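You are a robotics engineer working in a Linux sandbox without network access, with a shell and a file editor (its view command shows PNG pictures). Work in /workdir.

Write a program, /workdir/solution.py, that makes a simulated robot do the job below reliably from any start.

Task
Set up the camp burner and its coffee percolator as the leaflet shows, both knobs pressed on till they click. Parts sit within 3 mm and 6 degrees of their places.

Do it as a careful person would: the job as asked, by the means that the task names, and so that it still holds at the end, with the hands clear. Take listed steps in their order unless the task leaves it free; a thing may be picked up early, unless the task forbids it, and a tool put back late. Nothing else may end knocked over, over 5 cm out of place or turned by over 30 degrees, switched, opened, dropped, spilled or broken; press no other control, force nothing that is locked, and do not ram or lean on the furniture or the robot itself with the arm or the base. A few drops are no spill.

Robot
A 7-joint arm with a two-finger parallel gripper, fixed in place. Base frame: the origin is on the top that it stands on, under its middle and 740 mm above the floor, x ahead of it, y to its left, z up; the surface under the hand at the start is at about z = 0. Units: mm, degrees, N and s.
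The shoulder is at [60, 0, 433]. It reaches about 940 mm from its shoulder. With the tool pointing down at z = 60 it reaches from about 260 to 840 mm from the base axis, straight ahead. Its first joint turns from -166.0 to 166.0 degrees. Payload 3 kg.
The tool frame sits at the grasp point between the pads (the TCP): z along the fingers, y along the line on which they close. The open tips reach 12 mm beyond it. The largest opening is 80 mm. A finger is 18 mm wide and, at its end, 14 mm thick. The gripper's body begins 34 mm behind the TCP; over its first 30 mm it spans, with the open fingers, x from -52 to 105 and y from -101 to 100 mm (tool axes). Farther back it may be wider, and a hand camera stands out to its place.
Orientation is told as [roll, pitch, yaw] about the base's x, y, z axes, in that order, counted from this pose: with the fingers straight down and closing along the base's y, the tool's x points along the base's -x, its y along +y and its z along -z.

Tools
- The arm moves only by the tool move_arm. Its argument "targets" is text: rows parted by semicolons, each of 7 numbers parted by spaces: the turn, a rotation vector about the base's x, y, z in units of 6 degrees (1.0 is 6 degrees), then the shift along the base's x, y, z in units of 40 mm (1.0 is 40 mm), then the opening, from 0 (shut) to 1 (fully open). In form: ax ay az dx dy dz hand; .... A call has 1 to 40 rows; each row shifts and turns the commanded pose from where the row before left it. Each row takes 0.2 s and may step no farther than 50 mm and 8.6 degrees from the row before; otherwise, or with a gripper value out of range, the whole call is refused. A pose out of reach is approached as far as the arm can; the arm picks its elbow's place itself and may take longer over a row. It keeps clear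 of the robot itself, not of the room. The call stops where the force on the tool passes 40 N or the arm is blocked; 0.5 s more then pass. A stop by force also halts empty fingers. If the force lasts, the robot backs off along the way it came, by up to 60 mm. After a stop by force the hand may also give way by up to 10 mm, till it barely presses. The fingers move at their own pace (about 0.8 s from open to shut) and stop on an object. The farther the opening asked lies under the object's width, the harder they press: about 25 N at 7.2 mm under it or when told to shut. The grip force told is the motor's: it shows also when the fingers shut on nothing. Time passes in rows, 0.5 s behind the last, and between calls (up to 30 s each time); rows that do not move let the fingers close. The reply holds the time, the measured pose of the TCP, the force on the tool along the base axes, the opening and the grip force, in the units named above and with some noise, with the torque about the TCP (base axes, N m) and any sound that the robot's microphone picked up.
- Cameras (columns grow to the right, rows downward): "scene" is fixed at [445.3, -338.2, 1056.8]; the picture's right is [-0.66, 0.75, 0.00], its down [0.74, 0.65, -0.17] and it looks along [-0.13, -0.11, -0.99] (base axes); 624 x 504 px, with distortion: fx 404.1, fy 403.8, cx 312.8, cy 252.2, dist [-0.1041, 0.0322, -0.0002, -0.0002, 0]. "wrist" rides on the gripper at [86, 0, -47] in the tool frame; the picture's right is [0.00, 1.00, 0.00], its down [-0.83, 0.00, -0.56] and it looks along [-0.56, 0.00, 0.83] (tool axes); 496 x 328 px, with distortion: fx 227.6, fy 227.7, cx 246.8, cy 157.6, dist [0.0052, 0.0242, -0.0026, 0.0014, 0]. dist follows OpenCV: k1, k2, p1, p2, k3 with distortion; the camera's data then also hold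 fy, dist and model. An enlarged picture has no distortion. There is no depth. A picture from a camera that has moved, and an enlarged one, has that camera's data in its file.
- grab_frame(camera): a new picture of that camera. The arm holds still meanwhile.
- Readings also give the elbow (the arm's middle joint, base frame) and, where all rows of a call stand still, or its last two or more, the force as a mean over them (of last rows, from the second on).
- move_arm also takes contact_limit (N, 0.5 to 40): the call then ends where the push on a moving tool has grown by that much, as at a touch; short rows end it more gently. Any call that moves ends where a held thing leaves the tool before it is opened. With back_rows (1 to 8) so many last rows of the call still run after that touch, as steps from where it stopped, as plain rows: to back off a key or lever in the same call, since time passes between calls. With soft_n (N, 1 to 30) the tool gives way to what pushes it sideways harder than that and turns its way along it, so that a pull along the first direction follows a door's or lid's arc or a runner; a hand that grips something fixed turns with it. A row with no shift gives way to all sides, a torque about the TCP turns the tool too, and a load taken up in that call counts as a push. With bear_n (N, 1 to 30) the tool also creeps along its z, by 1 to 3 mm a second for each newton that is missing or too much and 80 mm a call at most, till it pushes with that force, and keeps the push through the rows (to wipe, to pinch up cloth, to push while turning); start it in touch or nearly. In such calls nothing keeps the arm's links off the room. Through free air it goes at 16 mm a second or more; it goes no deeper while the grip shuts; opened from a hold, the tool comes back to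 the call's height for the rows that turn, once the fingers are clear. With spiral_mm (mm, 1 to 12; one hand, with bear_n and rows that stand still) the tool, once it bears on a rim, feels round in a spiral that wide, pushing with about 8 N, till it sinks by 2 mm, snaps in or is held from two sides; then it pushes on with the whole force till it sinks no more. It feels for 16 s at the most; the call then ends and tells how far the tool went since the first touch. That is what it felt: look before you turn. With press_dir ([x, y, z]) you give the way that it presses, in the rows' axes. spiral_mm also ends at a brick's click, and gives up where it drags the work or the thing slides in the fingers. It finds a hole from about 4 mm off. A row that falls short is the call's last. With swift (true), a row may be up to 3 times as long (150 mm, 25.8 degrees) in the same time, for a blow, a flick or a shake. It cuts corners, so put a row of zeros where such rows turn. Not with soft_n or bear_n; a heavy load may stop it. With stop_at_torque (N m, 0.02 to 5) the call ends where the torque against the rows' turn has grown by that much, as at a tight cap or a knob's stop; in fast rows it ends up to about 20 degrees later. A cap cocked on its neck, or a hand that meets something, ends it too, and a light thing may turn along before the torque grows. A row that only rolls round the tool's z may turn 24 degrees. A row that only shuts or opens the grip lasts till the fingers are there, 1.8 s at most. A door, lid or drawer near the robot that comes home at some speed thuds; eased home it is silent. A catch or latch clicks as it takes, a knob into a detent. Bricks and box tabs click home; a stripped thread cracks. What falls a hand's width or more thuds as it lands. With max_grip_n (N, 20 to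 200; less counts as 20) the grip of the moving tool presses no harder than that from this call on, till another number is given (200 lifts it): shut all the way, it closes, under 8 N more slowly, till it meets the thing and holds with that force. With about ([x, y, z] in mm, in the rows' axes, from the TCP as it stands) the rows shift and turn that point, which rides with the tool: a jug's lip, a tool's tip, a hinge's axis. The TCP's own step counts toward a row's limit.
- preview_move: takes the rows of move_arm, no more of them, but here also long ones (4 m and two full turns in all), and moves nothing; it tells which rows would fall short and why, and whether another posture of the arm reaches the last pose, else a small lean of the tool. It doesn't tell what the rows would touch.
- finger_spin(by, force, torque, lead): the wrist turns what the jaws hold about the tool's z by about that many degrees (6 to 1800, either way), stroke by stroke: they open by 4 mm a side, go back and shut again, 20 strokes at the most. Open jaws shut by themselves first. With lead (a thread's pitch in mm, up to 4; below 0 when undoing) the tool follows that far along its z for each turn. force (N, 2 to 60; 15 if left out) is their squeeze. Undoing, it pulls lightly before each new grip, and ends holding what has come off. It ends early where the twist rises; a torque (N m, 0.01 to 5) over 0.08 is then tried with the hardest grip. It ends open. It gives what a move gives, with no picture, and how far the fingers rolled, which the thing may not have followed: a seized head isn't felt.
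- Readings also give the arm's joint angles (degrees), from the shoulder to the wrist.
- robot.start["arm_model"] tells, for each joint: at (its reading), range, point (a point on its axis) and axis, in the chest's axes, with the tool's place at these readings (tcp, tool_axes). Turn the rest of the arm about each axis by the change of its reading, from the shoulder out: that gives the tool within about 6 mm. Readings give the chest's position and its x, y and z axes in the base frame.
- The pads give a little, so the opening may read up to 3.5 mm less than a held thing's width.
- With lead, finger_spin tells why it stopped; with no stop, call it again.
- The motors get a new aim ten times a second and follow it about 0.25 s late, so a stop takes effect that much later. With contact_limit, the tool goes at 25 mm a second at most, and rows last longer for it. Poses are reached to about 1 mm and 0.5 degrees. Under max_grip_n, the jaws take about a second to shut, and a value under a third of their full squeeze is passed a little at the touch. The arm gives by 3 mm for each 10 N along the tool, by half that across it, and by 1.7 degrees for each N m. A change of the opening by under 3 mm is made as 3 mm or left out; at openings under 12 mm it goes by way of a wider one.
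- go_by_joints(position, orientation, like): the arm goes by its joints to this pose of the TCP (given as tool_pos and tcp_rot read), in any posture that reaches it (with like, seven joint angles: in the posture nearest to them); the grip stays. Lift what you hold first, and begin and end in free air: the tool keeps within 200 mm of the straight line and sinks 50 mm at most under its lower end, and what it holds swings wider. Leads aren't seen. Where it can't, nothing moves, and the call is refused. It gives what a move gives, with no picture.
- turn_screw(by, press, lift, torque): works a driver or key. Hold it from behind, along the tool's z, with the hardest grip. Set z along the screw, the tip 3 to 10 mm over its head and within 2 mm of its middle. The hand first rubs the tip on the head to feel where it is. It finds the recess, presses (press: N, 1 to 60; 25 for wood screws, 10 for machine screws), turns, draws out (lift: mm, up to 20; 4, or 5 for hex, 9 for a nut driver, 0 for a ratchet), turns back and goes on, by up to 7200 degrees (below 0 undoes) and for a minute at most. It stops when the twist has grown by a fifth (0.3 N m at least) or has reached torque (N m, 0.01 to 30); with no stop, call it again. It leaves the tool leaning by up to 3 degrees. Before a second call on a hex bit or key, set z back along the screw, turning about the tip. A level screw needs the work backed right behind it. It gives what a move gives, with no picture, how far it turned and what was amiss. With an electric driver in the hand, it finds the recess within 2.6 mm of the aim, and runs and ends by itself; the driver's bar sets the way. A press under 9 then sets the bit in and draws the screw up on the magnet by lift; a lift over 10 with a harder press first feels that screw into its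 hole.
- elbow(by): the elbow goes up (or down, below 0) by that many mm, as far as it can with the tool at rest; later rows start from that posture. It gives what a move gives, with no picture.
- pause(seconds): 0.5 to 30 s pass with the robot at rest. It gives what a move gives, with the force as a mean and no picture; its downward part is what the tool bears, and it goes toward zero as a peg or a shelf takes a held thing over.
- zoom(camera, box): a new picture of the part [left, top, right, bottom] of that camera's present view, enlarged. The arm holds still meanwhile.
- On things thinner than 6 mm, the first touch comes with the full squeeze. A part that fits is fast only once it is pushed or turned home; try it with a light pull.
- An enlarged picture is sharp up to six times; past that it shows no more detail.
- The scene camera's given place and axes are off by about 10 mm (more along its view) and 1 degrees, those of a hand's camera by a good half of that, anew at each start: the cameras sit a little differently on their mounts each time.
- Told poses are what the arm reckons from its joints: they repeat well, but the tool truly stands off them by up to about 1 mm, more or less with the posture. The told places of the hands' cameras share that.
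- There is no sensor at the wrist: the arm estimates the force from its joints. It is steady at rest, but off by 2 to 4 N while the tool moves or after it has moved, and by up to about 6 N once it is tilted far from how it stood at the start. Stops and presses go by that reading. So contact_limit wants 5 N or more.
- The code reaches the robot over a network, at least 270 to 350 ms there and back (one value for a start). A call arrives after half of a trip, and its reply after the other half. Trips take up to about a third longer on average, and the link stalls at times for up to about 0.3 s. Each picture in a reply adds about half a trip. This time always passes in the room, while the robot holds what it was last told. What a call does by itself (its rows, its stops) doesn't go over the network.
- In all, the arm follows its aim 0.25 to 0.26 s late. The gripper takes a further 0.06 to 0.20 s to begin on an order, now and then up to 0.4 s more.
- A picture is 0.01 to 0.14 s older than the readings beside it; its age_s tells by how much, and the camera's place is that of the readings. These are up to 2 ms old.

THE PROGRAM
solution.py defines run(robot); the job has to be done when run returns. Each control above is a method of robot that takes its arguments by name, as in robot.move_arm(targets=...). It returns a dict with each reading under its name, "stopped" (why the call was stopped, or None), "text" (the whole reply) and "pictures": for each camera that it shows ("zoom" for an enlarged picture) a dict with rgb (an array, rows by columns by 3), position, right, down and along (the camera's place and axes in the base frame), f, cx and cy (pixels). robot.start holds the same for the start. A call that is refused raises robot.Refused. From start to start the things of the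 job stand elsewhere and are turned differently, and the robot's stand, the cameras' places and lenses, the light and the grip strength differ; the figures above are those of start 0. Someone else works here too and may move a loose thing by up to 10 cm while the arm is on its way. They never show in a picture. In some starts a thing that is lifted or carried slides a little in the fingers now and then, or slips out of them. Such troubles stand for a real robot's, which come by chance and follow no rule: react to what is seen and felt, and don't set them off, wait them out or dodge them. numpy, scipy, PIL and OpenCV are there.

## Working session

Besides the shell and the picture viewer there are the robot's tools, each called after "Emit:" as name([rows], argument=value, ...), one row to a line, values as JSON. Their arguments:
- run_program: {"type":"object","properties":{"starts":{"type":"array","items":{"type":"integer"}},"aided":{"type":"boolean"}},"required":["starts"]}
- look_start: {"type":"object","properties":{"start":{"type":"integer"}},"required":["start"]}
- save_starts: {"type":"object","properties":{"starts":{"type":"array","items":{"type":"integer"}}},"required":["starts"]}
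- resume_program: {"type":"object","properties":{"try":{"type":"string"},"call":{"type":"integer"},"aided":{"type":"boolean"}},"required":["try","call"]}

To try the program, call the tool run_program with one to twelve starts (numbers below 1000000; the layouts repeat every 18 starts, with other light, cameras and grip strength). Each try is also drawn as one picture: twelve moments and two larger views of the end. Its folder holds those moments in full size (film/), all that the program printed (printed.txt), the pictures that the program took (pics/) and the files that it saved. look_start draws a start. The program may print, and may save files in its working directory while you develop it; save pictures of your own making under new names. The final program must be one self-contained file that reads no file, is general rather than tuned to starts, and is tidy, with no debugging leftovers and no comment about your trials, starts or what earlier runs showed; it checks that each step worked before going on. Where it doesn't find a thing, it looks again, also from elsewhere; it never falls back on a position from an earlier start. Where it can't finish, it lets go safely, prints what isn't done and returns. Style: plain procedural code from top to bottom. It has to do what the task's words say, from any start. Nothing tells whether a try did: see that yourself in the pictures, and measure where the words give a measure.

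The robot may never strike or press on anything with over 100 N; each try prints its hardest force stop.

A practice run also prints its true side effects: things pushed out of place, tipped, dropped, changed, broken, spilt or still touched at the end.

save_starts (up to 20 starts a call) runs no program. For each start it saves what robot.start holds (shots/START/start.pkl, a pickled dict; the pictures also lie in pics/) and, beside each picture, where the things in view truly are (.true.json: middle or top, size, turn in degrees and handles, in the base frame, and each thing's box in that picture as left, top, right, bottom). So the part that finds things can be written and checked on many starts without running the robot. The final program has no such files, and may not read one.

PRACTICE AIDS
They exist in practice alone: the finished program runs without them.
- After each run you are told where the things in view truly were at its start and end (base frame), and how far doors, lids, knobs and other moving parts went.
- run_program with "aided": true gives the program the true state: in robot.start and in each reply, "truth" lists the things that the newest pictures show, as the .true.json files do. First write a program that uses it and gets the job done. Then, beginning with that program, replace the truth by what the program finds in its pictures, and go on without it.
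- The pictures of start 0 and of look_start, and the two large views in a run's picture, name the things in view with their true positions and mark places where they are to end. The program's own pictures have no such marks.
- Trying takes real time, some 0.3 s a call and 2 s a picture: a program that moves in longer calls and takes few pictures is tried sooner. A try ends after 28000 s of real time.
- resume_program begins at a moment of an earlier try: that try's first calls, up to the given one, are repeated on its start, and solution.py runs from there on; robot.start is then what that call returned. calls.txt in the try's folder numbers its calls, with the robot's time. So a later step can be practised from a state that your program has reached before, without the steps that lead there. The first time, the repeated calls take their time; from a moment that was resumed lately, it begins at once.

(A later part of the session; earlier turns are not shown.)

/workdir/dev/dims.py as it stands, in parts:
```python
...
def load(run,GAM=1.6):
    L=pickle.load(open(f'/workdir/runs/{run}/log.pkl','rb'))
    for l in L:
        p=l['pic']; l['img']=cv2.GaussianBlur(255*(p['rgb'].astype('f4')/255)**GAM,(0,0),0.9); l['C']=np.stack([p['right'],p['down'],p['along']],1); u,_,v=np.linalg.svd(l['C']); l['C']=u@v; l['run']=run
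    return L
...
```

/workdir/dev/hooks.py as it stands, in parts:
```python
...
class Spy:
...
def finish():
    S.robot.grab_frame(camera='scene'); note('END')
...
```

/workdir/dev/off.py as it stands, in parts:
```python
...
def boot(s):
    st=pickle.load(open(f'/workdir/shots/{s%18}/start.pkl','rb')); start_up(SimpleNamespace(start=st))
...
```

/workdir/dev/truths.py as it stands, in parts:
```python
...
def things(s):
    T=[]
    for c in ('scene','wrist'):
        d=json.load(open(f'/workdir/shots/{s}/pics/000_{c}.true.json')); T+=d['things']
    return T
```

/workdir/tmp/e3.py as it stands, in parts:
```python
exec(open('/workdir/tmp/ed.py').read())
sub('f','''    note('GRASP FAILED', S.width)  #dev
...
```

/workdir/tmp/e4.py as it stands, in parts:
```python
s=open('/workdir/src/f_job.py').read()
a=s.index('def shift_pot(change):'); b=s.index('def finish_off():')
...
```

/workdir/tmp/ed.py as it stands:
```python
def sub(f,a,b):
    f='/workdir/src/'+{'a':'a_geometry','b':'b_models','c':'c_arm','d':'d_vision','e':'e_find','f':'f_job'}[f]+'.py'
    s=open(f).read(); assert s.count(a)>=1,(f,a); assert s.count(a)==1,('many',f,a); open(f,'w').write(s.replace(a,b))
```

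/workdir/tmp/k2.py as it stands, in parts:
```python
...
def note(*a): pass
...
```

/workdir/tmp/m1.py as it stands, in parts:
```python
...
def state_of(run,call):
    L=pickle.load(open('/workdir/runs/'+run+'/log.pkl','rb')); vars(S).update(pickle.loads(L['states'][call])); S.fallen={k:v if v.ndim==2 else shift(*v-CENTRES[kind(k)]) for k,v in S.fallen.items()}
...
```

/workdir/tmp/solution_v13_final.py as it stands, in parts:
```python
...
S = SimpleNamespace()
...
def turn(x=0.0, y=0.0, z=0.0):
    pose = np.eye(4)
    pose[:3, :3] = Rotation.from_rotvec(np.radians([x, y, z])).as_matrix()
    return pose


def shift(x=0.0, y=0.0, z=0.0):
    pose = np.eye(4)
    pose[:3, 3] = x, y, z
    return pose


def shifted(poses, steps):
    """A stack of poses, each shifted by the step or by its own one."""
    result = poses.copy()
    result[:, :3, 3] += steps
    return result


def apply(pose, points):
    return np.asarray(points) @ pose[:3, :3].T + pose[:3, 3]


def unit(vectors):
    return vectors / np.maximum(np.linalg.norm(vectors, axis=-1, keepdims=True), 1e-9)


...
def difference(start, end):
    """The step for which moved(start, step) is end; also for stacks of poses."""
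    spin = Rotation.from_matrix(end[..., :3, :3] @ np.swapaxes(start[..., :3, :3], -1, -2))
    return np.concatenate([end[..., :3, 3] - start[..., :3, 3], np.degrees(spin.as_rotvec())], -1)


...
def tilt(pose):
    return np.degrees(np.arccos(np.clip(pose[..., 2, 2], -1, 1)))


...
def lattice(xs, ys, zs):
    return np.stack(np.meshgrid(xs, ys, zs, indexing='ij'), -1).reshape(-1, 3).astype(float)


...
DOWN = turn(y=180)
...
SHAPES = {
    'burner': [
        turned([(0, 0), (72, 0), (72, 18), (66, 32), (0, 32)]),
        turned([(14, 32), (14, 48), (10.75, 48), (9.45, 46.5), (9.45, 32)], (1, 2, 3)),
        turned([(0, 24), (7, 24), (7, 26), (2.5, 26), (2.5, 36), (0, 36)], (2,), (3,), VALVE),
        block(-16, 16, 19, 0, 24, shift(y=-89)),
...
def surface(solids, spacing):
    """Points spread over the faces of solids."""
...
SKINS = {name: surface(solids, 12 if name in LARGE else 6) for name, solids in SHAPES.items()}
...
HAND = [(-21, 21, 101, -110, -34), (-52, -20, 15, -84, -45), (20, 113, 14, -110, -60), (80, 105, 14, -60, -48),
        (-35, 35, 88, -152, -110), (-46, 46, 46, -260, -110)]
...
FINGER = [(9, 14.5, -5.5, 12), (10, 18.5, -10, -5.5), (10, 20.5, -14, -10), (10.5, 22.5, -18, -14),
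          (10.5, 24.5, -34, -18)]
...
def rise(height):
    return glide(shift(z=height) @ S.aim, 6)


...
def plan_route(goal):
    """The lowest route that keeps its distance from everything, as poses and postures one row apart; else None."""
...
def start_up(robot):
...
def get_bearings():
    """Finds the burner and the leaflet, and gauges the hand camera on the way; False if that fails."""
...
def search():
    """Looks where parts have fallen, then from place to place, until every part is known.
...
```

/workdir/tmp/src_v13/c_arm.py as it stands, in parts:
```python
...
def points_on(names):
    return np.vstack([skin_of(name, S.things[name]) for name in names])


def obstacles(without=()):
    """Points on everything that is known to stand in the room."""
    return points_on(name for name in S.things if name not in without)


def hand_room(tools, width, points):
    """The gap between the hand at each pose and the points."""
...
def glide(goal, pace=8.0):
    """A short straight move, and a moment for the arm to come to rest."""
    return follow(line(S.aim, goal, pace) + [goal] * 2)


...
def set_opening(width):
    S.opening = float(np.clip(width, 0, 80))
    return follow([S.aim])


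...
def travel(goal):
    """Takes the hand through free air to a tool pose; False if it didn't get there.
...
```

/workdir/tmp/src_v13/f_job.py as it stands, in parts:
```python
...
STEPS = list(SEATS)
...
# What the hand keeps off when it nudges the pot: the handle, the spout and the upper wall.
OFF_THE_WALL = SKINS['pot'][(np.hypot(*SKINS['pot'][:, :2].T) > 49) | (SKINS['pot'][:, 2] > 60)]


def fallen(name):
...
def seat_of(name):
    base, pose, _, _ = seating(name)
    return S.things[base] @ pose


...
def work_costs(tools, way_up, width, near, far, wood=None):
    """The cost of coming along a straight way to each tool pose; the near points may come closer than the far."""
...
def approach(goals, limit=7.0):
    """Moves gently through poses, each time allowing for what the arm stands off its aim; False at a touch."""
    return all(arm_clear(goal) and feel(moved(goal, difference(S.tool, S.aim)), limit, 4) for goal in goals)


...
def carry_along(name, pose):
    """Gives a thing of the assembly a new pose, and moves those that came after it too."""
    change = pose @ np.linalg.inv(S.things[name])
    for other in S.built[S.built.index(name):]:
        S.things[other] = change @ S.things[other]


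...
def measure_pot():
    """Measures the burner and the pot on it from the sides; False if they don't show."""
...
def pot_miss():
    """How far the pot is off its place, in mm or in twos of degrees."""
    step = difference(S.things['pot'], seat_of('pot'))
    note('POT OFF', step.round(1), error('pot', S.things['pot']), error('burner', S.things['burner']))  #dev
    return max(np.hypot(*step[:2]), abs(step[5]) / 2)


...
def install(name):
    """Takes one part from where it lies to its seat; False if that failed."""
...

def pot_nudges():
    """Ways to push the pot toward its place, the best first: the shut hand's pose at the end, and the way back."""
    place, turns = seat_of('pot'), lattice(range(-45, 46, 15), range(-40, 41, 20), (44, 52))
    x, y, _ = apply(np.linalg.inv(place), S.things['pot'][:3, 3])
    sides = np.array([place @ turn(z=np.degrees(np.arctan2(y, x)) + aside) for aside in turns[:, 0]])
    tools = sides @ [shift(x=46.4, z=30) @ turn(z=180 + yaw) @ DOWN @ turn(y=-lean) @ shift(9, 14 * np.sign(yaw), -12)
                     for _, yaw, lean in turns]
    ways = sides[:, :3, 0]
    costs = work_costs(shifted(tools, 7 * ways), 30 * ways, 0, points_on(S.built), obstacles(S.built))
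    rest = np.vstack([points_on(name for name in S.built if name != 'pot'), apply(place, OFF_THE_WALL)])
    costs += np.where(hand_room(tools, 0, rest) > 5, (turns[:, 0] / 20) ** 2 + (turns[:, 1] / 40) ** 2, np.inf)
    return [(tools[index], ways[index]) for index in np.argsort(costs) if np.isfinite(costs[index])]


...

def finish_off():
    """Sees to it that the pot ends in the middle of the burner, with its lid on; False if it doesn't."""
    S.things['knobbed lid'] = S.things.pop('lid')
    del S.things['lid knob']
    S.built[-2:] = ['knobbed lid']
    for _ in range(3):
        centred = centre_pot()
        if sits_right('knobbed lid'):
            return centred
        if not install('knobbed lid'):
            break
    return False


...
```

```bash
cd /workdir && python3 - <<'E'
exec(open('/workdir/tmp/ed.py').read())
s=open('/workdir/src/f_job.py').read()
a=s.index('def pot_nudges():'); b=s.index('def finish_off():')
new='''def ranked_nudges(tools, ways, costs, spared):
    """Those poses of the shut hand on the pot that keep off the spared points, the best first, with their ways back."""
    costs = costs + work_costs(shifted(tools, 7 * ways), 30 * ways, 0, points_on(S.built), obstacles(S.built))
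    rest = np.vstack([points_on(name for name in S.built if name != 'pot'), spared])
    costs[hand_room(tools, 0, rest) <= 5] = np.inf
    return [(tools[index], ways[index]) for index in np.argsort(costs) if np.isfinite(costs[index])]


def shifting_nudges():
    """Ways to push the pot to its place, low on its wall or else on its handle, with the hand's pose at the end."""
    place, turns = seat_of('pot'), lattice(range(-45, 46, 15), range(-40, 41, 20), (44, 52))
    x, y, _ = apply(np.linalg.inv(place), S.things['pot'][:3, 3])
    astray_to, yawed = np.degrees(np.arctan2(y, x)), difference(place, S.things['pot'])[5]
    spots = [place @ turn(z=astray_to + aside) @ shift(x=46.4, z=30) for aside in turns[:, 0]]
    hands = [turn(z=180 + yaw) @ DOWN @ turn(y=-lean) @ shift(9, 14 * np.sign(yaw), -12) for _, yaw, lean in turns]
    costs = (turns[:, 0] / 20) ** 2 + (turns[:, 1] / 40) ** 2
    for lean in (44, 52, 60) if abs(astray_to - yawed) < 45 else ():
        spots.append(place @ turn(z=yawed) @ LOW_ON_THE_HANDLE @ shift(x=4.5))
        hands.append(turn(z=180) @ DOWN @ turn(y=-lean) @ shift(9, 6, -12))
        costs = np.append(costs, 30)
    spots = np.array(spots)
    return ranked_nudges(spots @ hands, spots[:, :3, 0], costs, apply(place @ turn(z=yawed), OFF_THE_WALL))


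def turning_nudges(angle):
    """Ways to turn the pot with the side of a finger low on its handle, with the hand's pose at the first touch."""
    pot, turns, side = S.things['pot'], lattice(range(-30, 31, 15), (28, 36, 44, 52, 60), (0, 10)), -np.sign(angle)
    tools = np.array([pot @ LOW_ON_THE_HANDLE @ turn(z=yaw) @ shift(y=20 * side, z=higher) @ turn(z=180)
                      @ DOWN @ turn(y=-lean) @ shift(z=-3) for yaw, lean, higher in turns])
    ways, costs = np.tile(side * pot[:3, 1], (len(tools), 1)), (turns[:, 0] / 20) ** 2 + turns[:, 2] / 4
    return ranked_nudges(tools, ways, costs, apply(pot, SKINS['pot'][SKINS['pot'][:, 0] < 49]))


def nudge_pot(nudges, beyond):
    """Pushes the pot with the shut fingers, so many mm beyond the first pose in reach; False if there is none."""
    set_opening(0)
    for tool, way in nudges[:3]:
        note('NUDGE', beyond, way.round(2), tool[:3, 2].round(2), tool[:3, 3].round())  #dev
        if travel(shift(*37 * way) @ tool):
            approach([shift(*gap * way) @ tool for gap in (15, 5, -beyond)])
            note('nudged', difference(tool, S.tool).round(1), S.force)  #dev
            return glide(shift(*37 * way) @ tool, 3)
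    return False


def centre_pot():
    """Brings the pot, which the later steps may have dragged, back to its place; False if it isn't seen there.

    The supports give and spring back, so the fingertips go some mm beyond where the pot belongs.
    """
    beyond, before = 0.5, None
    for leeway in (1.6, 1.6, 1.6, 1.8, 2, 2.2, 2.4, 2.4, np.inf):
        if not measure_pot():
            return False
        miss, step = pot_miss(), difference(seat_of('pot'), S.things['pot'])
        offset, yawed = step[:2], step[5]
        if before is not None:
            beyond += np.clip(offset @ unit(before), -1.5, 1.2)
        if abs(yawed) > leeway + 2.4 and nudge_pot(turning_nudges(-yawed), min(1.5 * abs(yawed), 15)):
            before = None
        elif leeway < np.linalg.norm(offset) < 8 and nudge_pot(shifting_nudges(), min(beyond, 4)):
            before = offset
        else:
            return miss < 2.8


'''
open('/workdir/src/f_job.py','w').write(s[:a]+new+s[b:])
sub('f','''OFF_THE_WALL = SKINS['pot'][(np.hypot(*SKINS['pot'][:, :2].T) > 49) | (SKINS['pot'][:, 2] > 60)]
''','''OFF_THE_WALL = SKINS['pot'][(np.hypot(*SKINS['pot'][:, :2].T) > 49) | (SKINS['pot'][:, 2] > 60)]
LOW_ON_THE_HANDLE = shift(x=78, z=58)
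''')
E
cat tmp/m1.py; grep -n "^def hand_room" -B22 -A14 src/c_arm.py | head -70
```

```text
exec(open('/workdir/dev/off.py').read())
def state_of(run,call):
    L=pickle.load(open('/workdir/runs/'+run+'/log.pkl','rb')); vars(S).update(pickle.loads(L['states'][call])); S.fallen={k:v if v.ndim==2 else shift(*v-CENTRES[kind(k)]) for k,v in S.fallen.items()}
def why(name,places,wood):
    pose=S.things[name]; fine=apply(pose, surface(SHAPES[kind(name)], 2.5))
    for style in SIDE_STYLES if fallen(name) else STYLES:
        t0,axis=(side_holds if fallen(name) else top_holds)(name,*style); tools,spans=raised_clear(name,t0,axis,fine,wood)
        c=work_costs(tools,35*way_off(name,tools),gap_for(name),skin_of(name,pose),obstacles([name]),wood if fallen(name) else None); i=np.argmin(c+100*(spans<=2))
        t=tools[i:i+1]; j,m=solve(t)
        b=best_placing(name,np.linalg.inv(np.linalg.inv(pose)@tools[i]),places)
        print(style,'raise %.1f span %.1f cost %.1f'%(distance(t0[i],t[0]),spans[i],c[i]),'miss %.0f floor %.0f arm %.0f'%(m[0],floor_room(t,wood)[0],arm_room(j)[0]),{k:round(float(hand_room(t,gap_for(name),skin_of(k,S.things[k]))[0]),1) for k in S.things if hand_room(t,gap_for(name),skin_of(k,S.things[k]))[0]<8},'place %.1f lean %.0f low %.0f'%(b[0],tilt(b[1]),skin_of(name,b[1])[:,2].min()))
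67-    postures = [S.joints[None]]
68-    for tool in np.repeat(tools, 2, 0):
69-        postures.append(np.clip(postures[-1] + joint_steps(postures[-1], tool, np.ones(7))[0], *S.limits.T))
70-    return np.vstack(postures[2::2])
71-
72-
73-def strain(joints):
74-    """A cost for postures near the joints' limits or with a swung elbow."""
75-    spare = np.degrees(np.minimum(joints - S.limits[:, 0], S.limits[:, 1] - joints))
76-    spare[:, 3] = np.minimum(spare[:, 3], np.degrees(joints[:, 3]) - 36)
77-    return (np.clip(1 - spare / [15, 15, 15, 12, 15, 12, 25], 0, 1) ** 2).sum(1) * 3 + joints[:, 2] ** 2
78-
79-
80-def points_on(names):
81-    return np.vstack([skin_of(name, S.things[name]) for name in names])
82-
83-
84-def obstacles(without=()):
85-    """Points on everything that is known to stand in the room."""
86-    return points_on(name for name in S.things if name not in without)
87-
88-
89:def hand_room(tools, width, points):
90-    """The gap between the hand at each pose and the points."""
91-    boxes = [(x0, x1, -half, half, z0, z1) for x0, x1, half, z0, z1 in HAND]
92-    boxes += [(-half, half, width / 2, width / 2 + thick, z0, z1) for half, thick, z0, z1 in FINGER]
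93-    room = np.full(len(tools), ROOMY)
94-    points = points.astype(np.float32)
95-    for index, tool in enumerate(tools.astype(np.float32)):
96-        x, y, z = tool[:3, :3].T @ (points - tool[:3, 3]).T
97-        near = (x > -52 - ROOMY) & (x < 113 + ROOMY) & (np.abs(y) < 101 + ROOMY) & (z < 12 + ROOMY) & (z > -290)
98-        if near.any():
99-            own = np.stack([x[near], np.abs(y[near]), z[near]])
100-            limits = np.array(boxes, np.float32).reshape(-1, 3, 2, 1)
101-            outside = np.maximum(np.maximum(limits[:, :, 0] - own, own - limits[:, :, 1]), 0)
102-            room[index] = min(ROOMY, np.sqrt((outside ** 2).sum(1).min()))
103-    return room
```

```bash
cd /workdir && python3 - <<'E'
s=open('/workdir/src/f_job.py').read()
a=s.index('def shifting_nudges():'); b=s.index('def nudge_pot(')
new='''def wall_nudges():
    """Ways to push the pot to its place, low on its wall so that it doesn't tip, with the hand's pose at the end."""
    place, turns = seat_of('pot'), lattice(range(-45, 46, 15), range(-40, 41, 20), (44, 52))
    x, y, _ = apply(np.linalg.inv(place), S.things['pot'][:3, 3])
    sides = np.array([place @ turn(z=np.degrees(np.arctan2(y, x)) + aside) for aside in turns[:, 0]])
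    tools = sides @ [shift(x=46.4, z=30) @ turn(z=180 + yaw) @ DOWN @ turn(y=-lean) @ shift(9, 14 * np.sign(yaw), -12)
                     for _, yaw, lean in turns]
    costs = (turns[:, 0] / 20) ** 2 + (turns[:, 1] / 40) ** 2
    return ranked_nudges(tools, sides[:, :3, 0], costs, apply(centred_pot(), OFF_THE_WALL))


def handle_nudges():
    """The like on its handle, if the pot is off to that side."""
    pot, leans = centred_pot(), np.array([36, 44, 52, 60])
    if unit(S.things['pot'][:3, 3] - pot[:3, 3]) @ pot[:3, 0] < 0.7:
        return []
    tools = np.array([pot @ LOW_ON_THE_HANDLE @ shift(x=4.5) @ turn(z=180) @ DOWN @ turn(y=-lean) @ shift(9, 6, -12)
                      for lean in leans])
    return ranked_nudges(tools, np.tile(pot[:3, 0], (len(tools), 1)), np.abs(leans - 48) / 8, apply(pot, POT_BODY))


def turning_nudges(side):
    """Ways to turn the pot with a finger against one side of its handle, with the hand's pose at the first touch."""
    pot, turns = S.things['pot'], lattice(range(-30, 31, 15), (28, 36, 44, 52, 60), (0, 10))
    tools = np.array([pot @ LOW_ON_THE_HANDLE @ turn(z=yaw) @ shift(y=20 * side, z=higher) @ turn(z=180)
                      @ DOWN @ turn(y=-lean) @ shift(z=-3) for yaw, lean, higher in turns])
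    costs = (turns[:, 0] / 20) ** 2 + turns[:, 2] / 4
    return ranked_nudges(tools, np.tile(side * pot[:3, 1], (len(tools), 1)), costs, apply(pot, POT_BODY))


'''
s=s[:a]+new+s[b:]
s=s.replace('''def ranked_nudges(''','''def centred_pot():
    """The pot's pose if it stood in the middle of the burner, turned as it is now."""
    return shift(*seat_of('pot')[:3, 3] - S.things['pot'][:3, 3]) @ S.things['pot']


def ranked_nudges(''')
s=s.replace("nudge_pot(shifting_nudges(), ","nudge_pot(wall_nudges() or handle_nudges(), ")
s=s.replace("LOW_ON_THE_HANDLE = shift(x=78, z=58)\n","POT_BODY, LOW_ON_THE_HANDLE = SKINS['pot'][SKINS['pot'][:, 0] < 49], shift(x=78, z=58)\n")
open('/workdir/src/f_job.py','w').write(s)
E
cat > tmp/r5.py <<'E'
exec(open('/workdir/tmp/m1.py').read())
boot(0); seen=set(); print(HAND,FINGER)
for r in sorted(glob.glob('/workdir/runs/06[67]_*')):
    s=int(r[-3:])
    if s%18 in seen or s%2!=int(sys.argv[1]): continue
    seen.add(s%18); P=pickle.load(open(r+'/log.pkl','rb')); state_of(os.path.basename(r),max(P['states'])); out=''; S.aim=S.tool; S.width=0
    def show(n):
        ok=[x for x in n[:3] if plan_route(shift(*37*x[1])@x[0]) is not None][:1]
        return ' %2d/%2d'%(len(n),180-tilt(ok[0][0])) if ok else '     R' if n else '     -'
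    for a in (-30,-15,0,15,30):
        carry_along('pot',seat_of('pot')@turn(z=a)@shift(x=3)@turn(z=-a)); out+=' %2d'%len(wall_nudges())
    out+=' | handle'+show(handle_nudges())+' | turn'
    for a in (-10,10):
        carry_along('pot',seat_of('pot')@turn(z=a)); n=turning_nudges(np.sign(a)); out+=show(n)
        if n:
            t,w=n[0]; H=apply(S.things['pot'],surface(SHAPES['pot'][1:],1)); out+=' (gap %.1f end %.0f z %.0f)'%(hand_room(shifted(t[None],8*w),0,H)[0]-8,hand_room(shifted(t[None],-15*w),0,np.vstack([obstacles(['pot']),apply(S.things['pot'],POT_BODY)]))[0],t[2,3])
    print('%2d:'%(s%18),out,flush=True)
E
(timeout 250 python3 tmp/r5.py 0 > tmp/o0 2>&1 & timeout 250 python3 tmp/r5.py 1 > tmp/o1 2>&1; wait); cat tmp/o0 tmp/o1
```

```text
[(-21, 21, 101, -110, -34), (-52, -20, 15, -84, -45), (20, 113, 14, -110, -60), (80, 105, 14, -60, -48), (-35, 35, 88, -152, -110), (-46, 46, 46, -260, -110)] [(9, 14.5, -5.5, 12), (10, 18.5, -10, -5.5), (10, 20.5, -14, -10), (10.5, 22.5, -18, -14), (10.5, 24.5, -34, -18)]
12:  26 18 11  5  1 | handle  2/44 | turn 22/51 (gap -3.0 end 14 z 138) 24/60 (gap -4.1 end 23 z 138)
14:  26 18 11  5  1 | handle  4/44 | turn 30/60 (gap -2.3 end 14 z 138) 19/60 (gap -4.1 end 23 z 138)
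16:   2  0  2  6 10 | handle     - | turn  9/35 (gap -6.1 end 14 z 138)     -
 0:   2  0  2  4  7 | handle     - | turn  6/35 (gap -7.2 end 20 z 139)     -
 2:  26 18 11  5  1 | handle  4/44 | turn 30/60 (gap -2.3 end 14 z 138) 27/60 (gap -4.1 end 23 z 138)
 4:   2  0  2  5  9 | handle     - | turn  2/35 (gap -6.1 end 14 z 139)     -
 6:  26 18 11  5  1 | handle  4/43 | turn 30/59 (gap -2.3 end 14 z 138) 27/59 (gap -4.1 end 23 z 138)
 8:   1  1  2  2  2 | handle     - | turn  9/36 (gap -6.1 end 13 z 138)     -
10:   2  1  3  7 10 | handle     - | turn  8/35 (gap -6.1 end 13 z 138)     -
[(-21, 21, 101, -110, -34), (-52, -20, 15, -84, -45), (20, 113, 14, -110, -60), (80, 105, 14, -60, -48), (-35, 35, 88, -152, -110), (-46, 46, 46, -260, -110)] [(9, 14.5, -5.5, 12), (10, 18.5, -10, -5.5), (10, 20.5, -14, -10), (10.5, 22.5, -18, -14), (10.5, 24.5, -34, -18)]
11:   0  2  3  3  3 | handle     - | turn  6/35 (gap -6.1 end 14 z 138)     -
13:   1  5 11 18 26 | handle     - | turn     R (gap -5.7 end 25 z 138) 22/59 (gap -2.3 end 14 z 138)
15:   4  2  0  2  4 | handle     - | turn  6/35 (gap -7.2 end 20 z 139)     R (gap -5.7 end 25 z 138)
17:  26 18 11  5  1 | handle  2/44 | turn 22/52 (gap -3.0 end 14 z 138) 27/60 (gap -4.1 end 23 z 137)
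 1:  26 18 11  5  1 | handle  3/44 | turn 30/60 (gap -2.7 end 21 z 138) 27/60 (gap -4.1 end 23 z 138)
 3:   0  0  0  0  0 | handle     - | turn  5/36 (gap -6.1 end 14 z 148)     -
 5:   2  0  1  3  7 | handle     - | turn 10/35 (gap -7.2 end 20 z 138)  2/59 (gap -5.7 end 25 z 138)
 7:   2  0  2  5  9 | handle     - | turn  9/35 (gap -7.2 end 20 z 139)     -
 9:   2  0  2  5  9 | handle     - | turn  6/36 (gap -7.2 end 20 z 138)     -
```

```bash
cd /workdir && python3 - <<'E'
s=open('/workdir/src/f_job.py').read()
a=s.index('def centred_pot():'); b=s.index('def finish_off():')
new='''def ranked_nudges(tools, ways, costs, spared):
    """Those poses of the shut hand on the pot that keep off the spared points, the best first, with their ways back."""
    costs = costs + work_costs(shifted(tools, 7 * ways), 30 * ways, 0, points_on(S.built), obstacles(S.built))
    rest = np.vstack([points_on(name for name in S.built if name != 'pot'), spared])
    costs[hand_room(tools, 0, rest) <= 5] = np.inf
    return [(tools[index], ways[index]) for index in np.argsort(costs) if np.isfinite(costs[index])]


def shifting_nudges():
    """Ways to push the pot to its place, low on its wall so that it doesn't tip, with the hand's pose at the end."""
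    pot, turns = S.things['pot'], lattice(range(-60, 61, 15), range(-40, 41, 20), (44, 52))
    place = shift(*seat_of('pot')[:3, 3] - pot[:3, 3]) @ pot
    x, y, _ = apply(np.linalg.inv(place), pot[:3, 3])
    sides = np.array([place @ turn(z=np.degrees(np.arctan2(y, x)) + aside) for aside in turns[:, 0]])
    tools = sides @ [shift(x=46.4, z=30) @ turn(z=180 + yaw) @ DOWN @ turn(y=-lean) @ shift(9, 14 * np.sign(yaw), -12)
                     for _, yaw, lean in turns]
    costs = (turns[:, 0] / 20) ** 2 + (turns[:, 1] / 40) ** 2
    return ranked_nudges(tools, sides[:, :3, 0], costs, apply(place, OFF_THE_WALL))


def turning_nudges(side):
    """Ways to turn the pot with a finger against one side of its handle, with the hand's pose at the first touch."""
    pot, turns = S.things['pot'], lattice(range(-30, 31, 15), (0, 15, 28, 36, 44, 52, 60), (58, 70, 82, 94))
    tools = np.array([pot @ shift(x=78, z=height) @ turn(z=180 + yaw) @ DOWN @ turn(y=-lean) @ turn(z=flip)
                      for flip in (0, 180) for yaw, lean, height in turns]) @ shift(z=-3)
    ways, skin = np.tile(side * pot[:3, 1], (len(tools), 1)), surface(SHAPES['pot'], 2.5)
    gaps = hand_room(shifted(tools, 34 * ways), 0, apply(pot, skin[skin[:, 0] > 49]))
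    costs = np.tile((turns[:, 0] / 15) ** 2 + turns[:, 2] / 5, 2)
    return ranked_nudges(shifted(tools, (34 - gaps[:, None]) * ways), ways, costs, apply(pot, skin[skin[:, 0] < 49]))


def nudge_pot(nudges, beyond):
    """Pushes the pot with the shut fingers, so many mm beyond the first pose in reach; returns the way back or None."""
    set_opening(0)
    for tool, way in nudges[:4]:
        note('NUDGE', beyond, way.round(2), tool[:3, 2].round(2), tool[:3, 3].round())  #dev
        if travel(shift(*37 * way) @ tool):
            approach([shift(*gap * way) @ tool for gap in (15, 5, -beyond)])
            note('nudged', difference(tool, S.tool).round(1), S.force)  #dev
            return way if glide(shift(*37 * way) @ tool, 3) else None
    return None


def centre_pot():
    """Brings the pot, which the later steps may have dragged, back to its place; False if it isn't seen there.

    The supports give and spring back, so the fingertips go some mm beyond where the wall belongs.
    """
    beyond, way = 0.5, None
    for leeway in (1.6, 1.6, 1.6, 1.8, 2, 2.2, 2.4, 2.4, np.inf):
        if not measure_pot():
            return False
        step = difference(seat_of('pot'), S.things['pot'])
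        offset, angle = step[:2], step[5]
        pot_miss()  #dev
        if way is not None:
            beyond += np.clip(offset @ way[:2], -1.5, 1.2)
        way, stroke = None, min(1.5 * abs(angle), 15)
        if abs(angle) > leeway + 2.4 and nudge_pot(turning_nudges(np.sign(angle)), stroke) is not None:
            continue
        if leeway < np.linalg.norm(offset) < 10:
            way = nudge_pot(shifting_nudges(), min(beyond, 4))
        if way is None:
            return pot_miss() < 2.8


'''
s=s[:a]+new+s[b:]
s=s.replace("POT_BODY, LOW_ON_THE_HANDLE = SKINS['pot'][SKINS['pot'][:, 0] < 49], shift(x=78, z=58)\n","")
open('/workdir/src/f_job.py','w').write(s)
E
sed -i "s/wall_nudges/shifting_nudges/; s/out+=' | handle'+show(handle_nudges())+' | turn'/out+=' | turn'/; s/; print(HAND,FINGER)//; s/n\[:3\]/n[:4]/" tmp/r5.py
(timeout 250 python3 tmp/r5.py 0 > tmp/o0 2>&1 & timeout 250 python3 tmp/r5.py 1 > tmp/o1 2>&1; wait); cat tmp/o0 tmp/o1
```

```text
Traceback (most recent call last):
  File "/workdir/tmp/r5.py", line 16, in <module>
    t,w=n[0]; H=apply(S.things['pot'],surface(SHAPES['pot'][1:],1)); out+=' (gap %.1f end %.0f z %.0f)'%(hand_room(shifted(t[None],8*w),0,H)[0]-8,hand_room(shifted(t[None],-15*w),0,np.vstack([obstacles(['pot']),apply(S.things['pot'],POT_BODY)]))[0],t[2,3])
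                                                                                                                                                                                                                                         ^^^^^^^^
NameError: name 'POT_BODY' is not defined
Traceback (most recent call last):
  File "/workdir/tmp/r5.py", line 16, in <module>
    t,w=n[0]; H=apply(S.things['pot'],surface(SHAPES['pot'][1:],1)); out+=' (gap %.1f end %.0f z %.0f)'%(hand_room(shifted(t[None],8*w),0,H)[0]-8,hand_room(shifted(t[None],-15*w),0,np.vstack([obstacles(['pot']),apply(S.things['pot'],POT_BODY)]))[0],t[2,3])
                                                                                                                                                                                                                                         ^^^^^^^^
NameError: name 'POT_BODY' is not defined
```

```bash
cd /workdir && sed -i "s/POT_BODY/SKINS['pot'][SKINS['pot'][:,0]<49]/" tmp/r5.py; grep -n "^ROOMY" src/*.py
(timeout 250 python3 tmp/r5.py 0 > tmp/o0 2>&1 & timeout 250 python3 tmp/r5.py 1 > tmp/o1 2>&1; wait); cat tmp/o0 tmp/o1
```

```text
src/c_arm.py:12:ROOMY = 30.0
12:  36 26 18 11  5 | turn 161/44 (gap -0.9 end 20 z 138) 161/44 (gap -0.9 end 20 z 138)
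14:  36 26 18 11  5 | turn 185/44 (gap -0.9 end 20 z 138) 149/44 (gap -0.9 end 20 z 138)
16:   4  4  6 10 16 | turn 101/27 (gap -2.5 end 11 z 139) 36/14 (gap -6.1 end 6 z 151)
 0:   6  4  4  7  9 | turn 107/27 (gap -2.5 end 3 z 139) 39/14 (gap -6.1 end 6 z 151)
 2:  36 26 18 11  5 | turn 186/44 (gap -0.9 end 20 z 138) 168/44 (gap -0.9 end 20 z 138)
 4:   6  4  5  9 15 | turn 92/27 (gap -2.5 end 4 z 139) 31/ 0 (gap -0.0 end 7 z 163)
 6:  36 26 18 11  5 | turn 190/43 (gap -0.9 end 20 z 138) 173/43 (gap -0.9 end 20 z 138)
 8:   4  3  2  2  3 | turn 101/28 (gap -2.5 end 11 z 138) 37/15 (gap -6.1 end 6 z 151)
10:   5  5  7 10 11 | turn 109/27 (gap -2.5 end 11 z 139) 46/14 (gap -6.1 end 6 z 151)
11:   4  3  3  3  4 | turn 93/27 (gap -2.5 end 14 z 139) 38/14 (gap -6.1 end 7 z 151)
13:   5 11 18 26 36 | turn 36/14 (gap -2.7 end 7 z 151) 143/27 (gap 0.1 end 20 z 138)
15:   8  4  4  4  8 | turn 111/43 (gap 0.1 end 20 z 138) 43/14 (gap -2.7 end 6 z 151)
17:  36 26 18 11  5 | turn 166/44 (gap -0.9 end 20 z 138) 176/44 (gap -0.9 end 20 z 138)
 1:  36 26 18 11  5 | turn 190/44 (gap -0.9 end 20 z 138) 173/44 (gap -0.9 end 20 z 138)
 3:   2  0  0  0  1 | turn 81/28 (gap -2.5 end 11 z 139) 44/28 (gap -2.5 end 11 z 138)
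 5:   6  3  3  7 13 | turn 122/27 (gap -2.5 end 4 z 139) 44/14 (gap -2.7 end 6 z 151)
 7:   6  4  5  9 13 | turn 116/27 (gap 0.2 end 21 z 138) 33/14 (gap -2.7 end 6 z 151)
 9:   6  4  5  9 13 | turn 103/28 (gap -2.5 end 3 z 139) 39/15 (gap -6.1 end 6 z 151)
```

```bash
cd /workdir && python3 - <<'E'
s=open('/workdir/src/f_job.py').read()
a=s.index('def turning_nudges(side):'); b=s.index('def nudge_pot(')
new='''def turning_nudges(side, stroke):
    """Ways to turn the pot with a finger against one side of its handle, with the hand's pose at the first touch."""
    pot, turns = S.things['pot'], lattice((-16, -8, 0, 8, 16), (0, 15, 28, 36, 44, 52), (58, 66, 76, 86))
    skin = surface(SHAPES['pot'], 2.5)
    handle, body = apply(pot, skin[skin[:, 0] > 49]), apply(pot, skin[skin[:, 0] < 49])
    tools = np.array([pot @ shift(78, 45 * side, height) @ turn(z=180 + yaw) @ DOWN @ turn(y=-lean) @ turn(z=flip)
                      for flip in (0, 180) for yaw, lean, height in turns]) @ shift(z=-3)
    ways, costs = np.tile(side * pot[:3, 1], (len(tools), 1)), np.tile((turns[:, 0] / 15) ** 2 + turns[:, 2] / 5, 2)
    costs[hand_room(tools, 0, handle) < 6] = np.inf
    for _ in range(6):
        tools = shifted(tools, -hand_room(tools, 0, handle)[:, None] * ways)
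    costs[hand_room(shifted(tools, -stroke * ways), 0, np.vstack([body, obstacles(['pot'])])) < 6] = np.inf
    return ranked_nudges(tools, ways, costs, body)


'''
s=s[:a]+new+s[b:]
s=s.replace("turning_nudges(np.sign(angle)), stroke)","turning_nudges(np.sign(angle), stroke), stroke)")
open('/workdir/src/f_job.py','w').write(s)
E
sed -i "s/turning_nudges(np.sign(a))/turning_nudges(np.sign(a),15)/; s/for a in (-30,-15,0,15,30)/for a in ()/; s/z %.0f)'%(/z %.0f y %.0f)'%(/; s/,t\[2,3\])/,t[2,3],apply(np.linalg.inv(S.things['pot']),t[:3,3])[1])/" tmp/r5.py
(timeout 250 python3 tmp/r5.py 0 > tmp/o0 2>&1 & timeout 250 python3 tmp/r5.py 1 > tmp/o1 2>&1; wait); cat tmp/o0 tmp/o1
cat > dev/job12.py <<'E'
@guarded
def run(robot):
    robot=Spy(robot); start_up(robot); note('BEARINGS',get_bearings()); search()
    S.tabletop = Delaunay([pose[:2, 3] for name, pose in S.things.items() if name not in ('stand', 'robot')]+ list(apply(S.things['leaflet'], [(-200, 0, 0), (200, 0, 0)])[:, :2]))
    if all(name in S.built or install(name) for name in STEPS[3:]):
        S.things['knobbed lid'] = S.things.pop('lid'); del S.things['lid knob']; S.built[-2:] = ['knobbed lid']
        for side in (1,-1):
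            note('SPOIL',side); nudge_pot(turning_nudges(side,15),15)
            note('CENTRED',centre_pot())
    rise(60); finish()
E
./build.py job12.py
```

```text
12:  | turn 137/52 (gap -2.3 end 20 z 138 y -22) 118/52 (gap -2.3 end 20 z 138 y 22)
14:  | turn 136/52 (gap -2.3 end 20 z 138 y -22) 116/52 (gap -2.3 end 20 z 138 y 22)
16:  | turn 71/27 (gap -3.4 end 9 z 139 y -24) 19/14 (gap -0.3 end 12 z 157 y 29)
 0:  | turn 87/35 (gap -1.9 end 18 z 139 y -24) 20/14 (gap -0.3 end 12 z 157 y 29)
 2:  | turn 137/52 (gap -2.3 end 20 z 138 y -22) 128/52 (gap -2.3 end 20 z 138 y 22)
 4:  | turn 82/35 (gap -1.9 end 18 z 139 y -24) 18/14 (gap -0.3 end 12 z 157 y 29)
 6:  | turn 138/51 (gap -2.3 end 20 z 138 y -22) 134/51 (gap -2.3 end 20 z 138 y 22)
 8:  | turn 67/28 (gap -3.4 end 9 z 138 y -24) 19/15 (gap -0.3 end 12 z 157 y 29)
10:  | turn 89/35 (gap -1.9 end 20 z 138 y -24) 24/14 (gap -0.3 end 12 z 157 y 29)
11:  | turn 51/27 (gap -3.4 end 12 z 139 y -24) 22/14 (gap -0.3 end 13 z 157 y 29)
13:  | turn 18/14 (gap -0.3 end 12 z 157 y -29) 110/35 (gap -2.3 end 20 z 138 y 22)
15:  | turn 91/35 (gap -2.3 end 20 z 138 y -22) 18/14 (gap -0.3 end 12 z 157 y 29)
17:  | turn 139/52 (gap -2.3 end 20 z 138 y -22) 135/52 (gap -2.3 end 20 z 138 y 22)
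 1:  | turn 139/52 (gap -2.3 end 20 z 138 y -22) 135/52 (gap -2.3 end 20 z 138 y 22)
 3:  | turn 45/28 (gap -3.4 end 9 z 139 y -24) 23/28 (gap -3.4 end 9 z 138 y 24)
 5:  | turn 101/35 (gap -1.9 end 18 z 138 y -24) 20/14 (gap -0.3 end 12 z 157 y 29)
 7:  | turn 92/35 (gap -1.9 end 18 z 139 y -24) 18/14 (gap -0.3 end 12 z 157 y 29)
 9:  | turn 89/36 (gap -1.9 end 18 z 138 y -24) 18/15 (gap -0.3 end 12 z 157 y 29)
2168 lines
```

Emit:
run_program(starts=[189,201,194,193], aided=true)

```text
start 189: the program ran to its end; ended at 1092 s after 409 calls; force stops 0; side effects: none; picture: runs/079_start189/film.png
truly, at the start (base frame, mm): camp burner middle [199.0, -480.0, 24.0], turned 88.0 degrees; burner head middle [123.0, -719.0, 21.0], turned 3.0 degrees; burner cap middle [75.0, -800.0, 13.0], turned -27.0 degrees; pot support middle [320.0, -650.0, 35.0], turned 90.0 degrees; pot support middle [270.0, -650.0, 35.0], turned 90.0 degrees; pot support middle [220.0, -650.0, 35.0], turned 90.0 degrees; coffee pot middle [150.0, -293.0, 68.0], turned 120.0 degrees; pump stem middle [94.0, -633.0, 68.0], turned -150.0 degrees; coffee basket middle [215.0, -156.0, 27.0], turned 90.0 degrees; spreader plate middle [311.0, -143.0, 14.0], turned -101.0 degrees; pot lid middle [341.0, -315.0, 19.0], turned 141.0 degrees; gas knob middle [266.0, -799.0, 16.0], turned 69.0 degrees; lid knob middle [221.0, -595.0, 21.0], turned -24.0 degrees; coffee pot board middle [220.0, -248.0, 4.0], turned 90.0 degrees
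truly, at the end (base frame, mm): camp burner middle [199.0, -480.0, 24.0], turned 88.0 degrees; burner head middle [123.0, -719.0, 21.0], turned 3.0 degrees; burner cap middle [75.0, -800.0, 13.0], turned -27.0 degrees; pot support middle [203.0, -442.0, 61.0], turned 57.0 degrees; pot support middle [201.0, -518.0, 61.0], turned -64.0 degrees; pot support middle [138.0, -478.0, 61.0], turned 177.0 degrees; coffee pot middle [180.0, -467.0, 138.0], turned 88.0 degrees; pot lid middle [180.0, -479.0, 203.0], turned -177.0 degrees; gas knob middle [266.0, -799.0, 16.0], turned 69.0 degrees; lid knob middle [180.0, -479.0, 215.0], turned 107.0 degrees; coffee pot board middle [220.0, -248.0, 4.0], turned 90.0 degrees; burner board middle [220.0, -707.0, 12.0], turned 90.0 degrees; percolator leaflet middle [-119.0, -488.0, 133.0], turned 87.0 degrees

start 201: the program ran to its end; ended at 1151 s after 453 calls; force stops 0; side effects: none; picture: runs/079_start201/film.png
truly, at the start (base frame, mm): camp burner middle [142.0, -489.0, 24.0], turned 95.0 degrees; burner head middle [269.0, -722.0, 23.0], turned 90.0 degrees; burner cap middle [139.0, -809.0, 16.0], turned 72.0 degrees; pot support middle [278.0, -645.0, 35.0], turned 90.0 degrees; pot support middle [228.0, -645.0, 35.0], turned 90.0 degrees; pot support middle [178.0, -645.0, 35.0], turned 90.0 degrees; coffee pot middle [116.0, -297.0, 68.0], turned 118.0 degrees; pump stem middle [93.0, -638.0, 68.0], turned 90.0 degrees; coffee basket middle [187.0, -163.0, 27.0], turned 88.0 degrees; spreader plate middle [283.0, -199.0, 14.0], turned 88.0 degrees; pot lid middle [292.0, -329.0, 19.0], turned 124.0 degrees; gas knob middle [228.0, -806.0, 16.0], turned 59.0 degrees; lid knob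 middle [73.0, -701.0, 21.0], turned 134.0 degrees; coffee pot board middle [188.0, -255.0, 4.0], turned 88.0 degrees
truly, at the end (base frame, mm): camp burner middle [142.0, -489.0, 24.0], turned 95.0 degrees; burner head middle [268.0, -722.0, 23.0], turned 90.0 degrees; burner cap middle [139.0, -809.0, 16.0], turned 72.0 degrees; pot support middle [143.0, -451.0, 61.0], turned 65.0 degrees; pot support middle [149.0, -526.0, 61.0], turned -56.0 degrees; pot support middle [81.0, -495.0, 61.0], turned -175.0 degrees; coffee pot middle [121.0, -480.0, 138.0], turned 98.0 degrees; pot lid middle [123.0, -490.0, 203.0], turned -108.0 degrees; gas knob middle [228.0, -806.0, 16.0], turned 59.0 degrees; lid knob middle [123.0, -490.0, 215.0], turned 126.0 degrees; percolator leaflet middle [-139.0, -576.0, 133.0], turned 80.0 degrees; burner board middle [178.0, -703.0, 12.0], turned 90.0 degrees

start 194: the program ran to its end; ended at 1002 s after 415 calls; force stops 0; side effects: none; picture: runs/079_start194/film.png
truly, at the start (base frame, mm): camp burner middle [461.0, -215.0, 24.0], turned 6.0 degrees; burner head middle [206.0, -298.0, 23.0], turned -3.0 degrees; burner cap middle [140.0, -198.0, 16.0], turned -125.0 degrees; pot support middle [283.0, -312.0, 35.0], turned -3.0 degrees; pot support middle [286.0, -262.0, 35.0], turned -3.0 degrees; pot support middle [288.0, -212.0, 35.0], turned -3.0 degrees; coffee pot middle [663.0, -139.0, 68.0], turned 26.0 degrees; pump stem middle [293.0, -83.0, 68.0], turned 163.0 degrees; coffee basket middle [795.0, -214.0, 27.0], turned -4.0 degrees; spreader plate middle [760.0, -327.0, 14.0], turned 153.0 degrees; pot lid middle [638.0, -283.0, 19.0], turned -4.0 degrees; gas knob middle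 [229.0, -75.0, 16.0], turned -20.0 degrees; lid knob middle [224.0, -163.0, 21.0], turned 33.0 degrees; percolator leaflet middle [505.0, 140.0, 133.0], turned 3.0 degrees; burner board middle [231.0, -209.0, 12.0], turned -3.0 degrees
truly, at the end (base frame, mm): camp burner middle [461.0, -215.0, 24.0], turned 6.0 degrees; burner head middle [206.0, -298.0, 23.0], turned -3.0 degrees; burner cap middle [140.0, -198.0, 16.0], turned -125.0 degrees; pot support middle [499.0, -215.0, 61.0], turned -25.0 degrees; pot support middle [425.0, -222.0, 61.0], turned -145.0 degrees; pot support middle [455.0, -154.0, 61.0], turned 95.0 degrees; coffee pot middle [471.0, -196.0, 138.0], turned 5.0 degrees; pot lid middle [460.0, -197.0, 203.0], turned 102.0 degrees; lid knob middle [460.0, -197.0, 215.0], turned 24.0 degrees; burner board middle [231.0, -209.0, 12.0], turned -3.0 degrees; percolator leaflet middle [505.0, 140.0, 133.0], turned 3.0 degrees; coffee pot board middle [703.0, -213.0, 4.0], turned -4.0 degrees

start 193: the program ran to its end; ended at 960 s after 380 calls; force stops 0; side effects: none; picture: runs/079_start193/film.png
truly, at the start (base frame, mm): camp burner middle [479.0, -178.0, 24.0], turned -179.0 degrees; burner head middle [175.0, -314.0, 22.0], turned -123.0 degrees; pot support middle [280.0, -337.0, 35.0], turned -8.0 degrees; pot support middle [287.0, -288.0, 35.0], turned -8.0 degrees; pot support middle [294.0, -238.0, 35.0], turned -8.0 degrees; coffee pot middle [656.0, -150.0, 68.0], turned 30.0 degrees; pump stem middle [324.0, -116.0, 68.0], turned -134.0 degrees; coffee basket middle [794.0, -215.0, 27.0], turned 0.0 degrees; spreader plate middle [803.0, -345.0, 14.0], turned -163.0 degrees; pot lid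 middle [642.0, -295.0, 19.0], turned 0.0 degrees; gas knob middle [174.0, -89.0, 16.0], turned -45.0 degrees; lid knob middle [247.0, -152.0, 21.0], turned -76.0 degrees; burner board middle [237.0, -230.0, 12.0], turned -8.0 degrees
truly, at the end (base frame, mm): camp burner middle [479.0, -178.0, 24.0], turned -179.0 degrees; burner head middle [175.0, -314.0, 22.0], turned -123.0 degrees; burner cap middle [164.0, -223.0, 16.0], turned -76.0 degrees; pot support middle [516.0, -174.0, 61.0], turned 31.0 degrees; pot support middle [480.0, -240.0, 61.0], turned -89.0 degrees; coffee pot middle [468.0, -198.0, 138.0], turned -176.0 degrees; pot lid middle [480.0, -198.0, 203.0], turned -26.0 degrees; gas knob middle [174.0, -89.0, 16.0], turned -45.0 degrees; lid knob middle [480.0, -198.0, 215.0], turned -57.0 degrees; coffee pot board middle [702.0, -220.0, 4.0], turned 0.0 degrees; percolator leaflet middle [508.0, 75.0, 133.0], turned 3.0 degrees; burner board middle [237.0, -230.0, 12.0], turned -8.0 degrees
```

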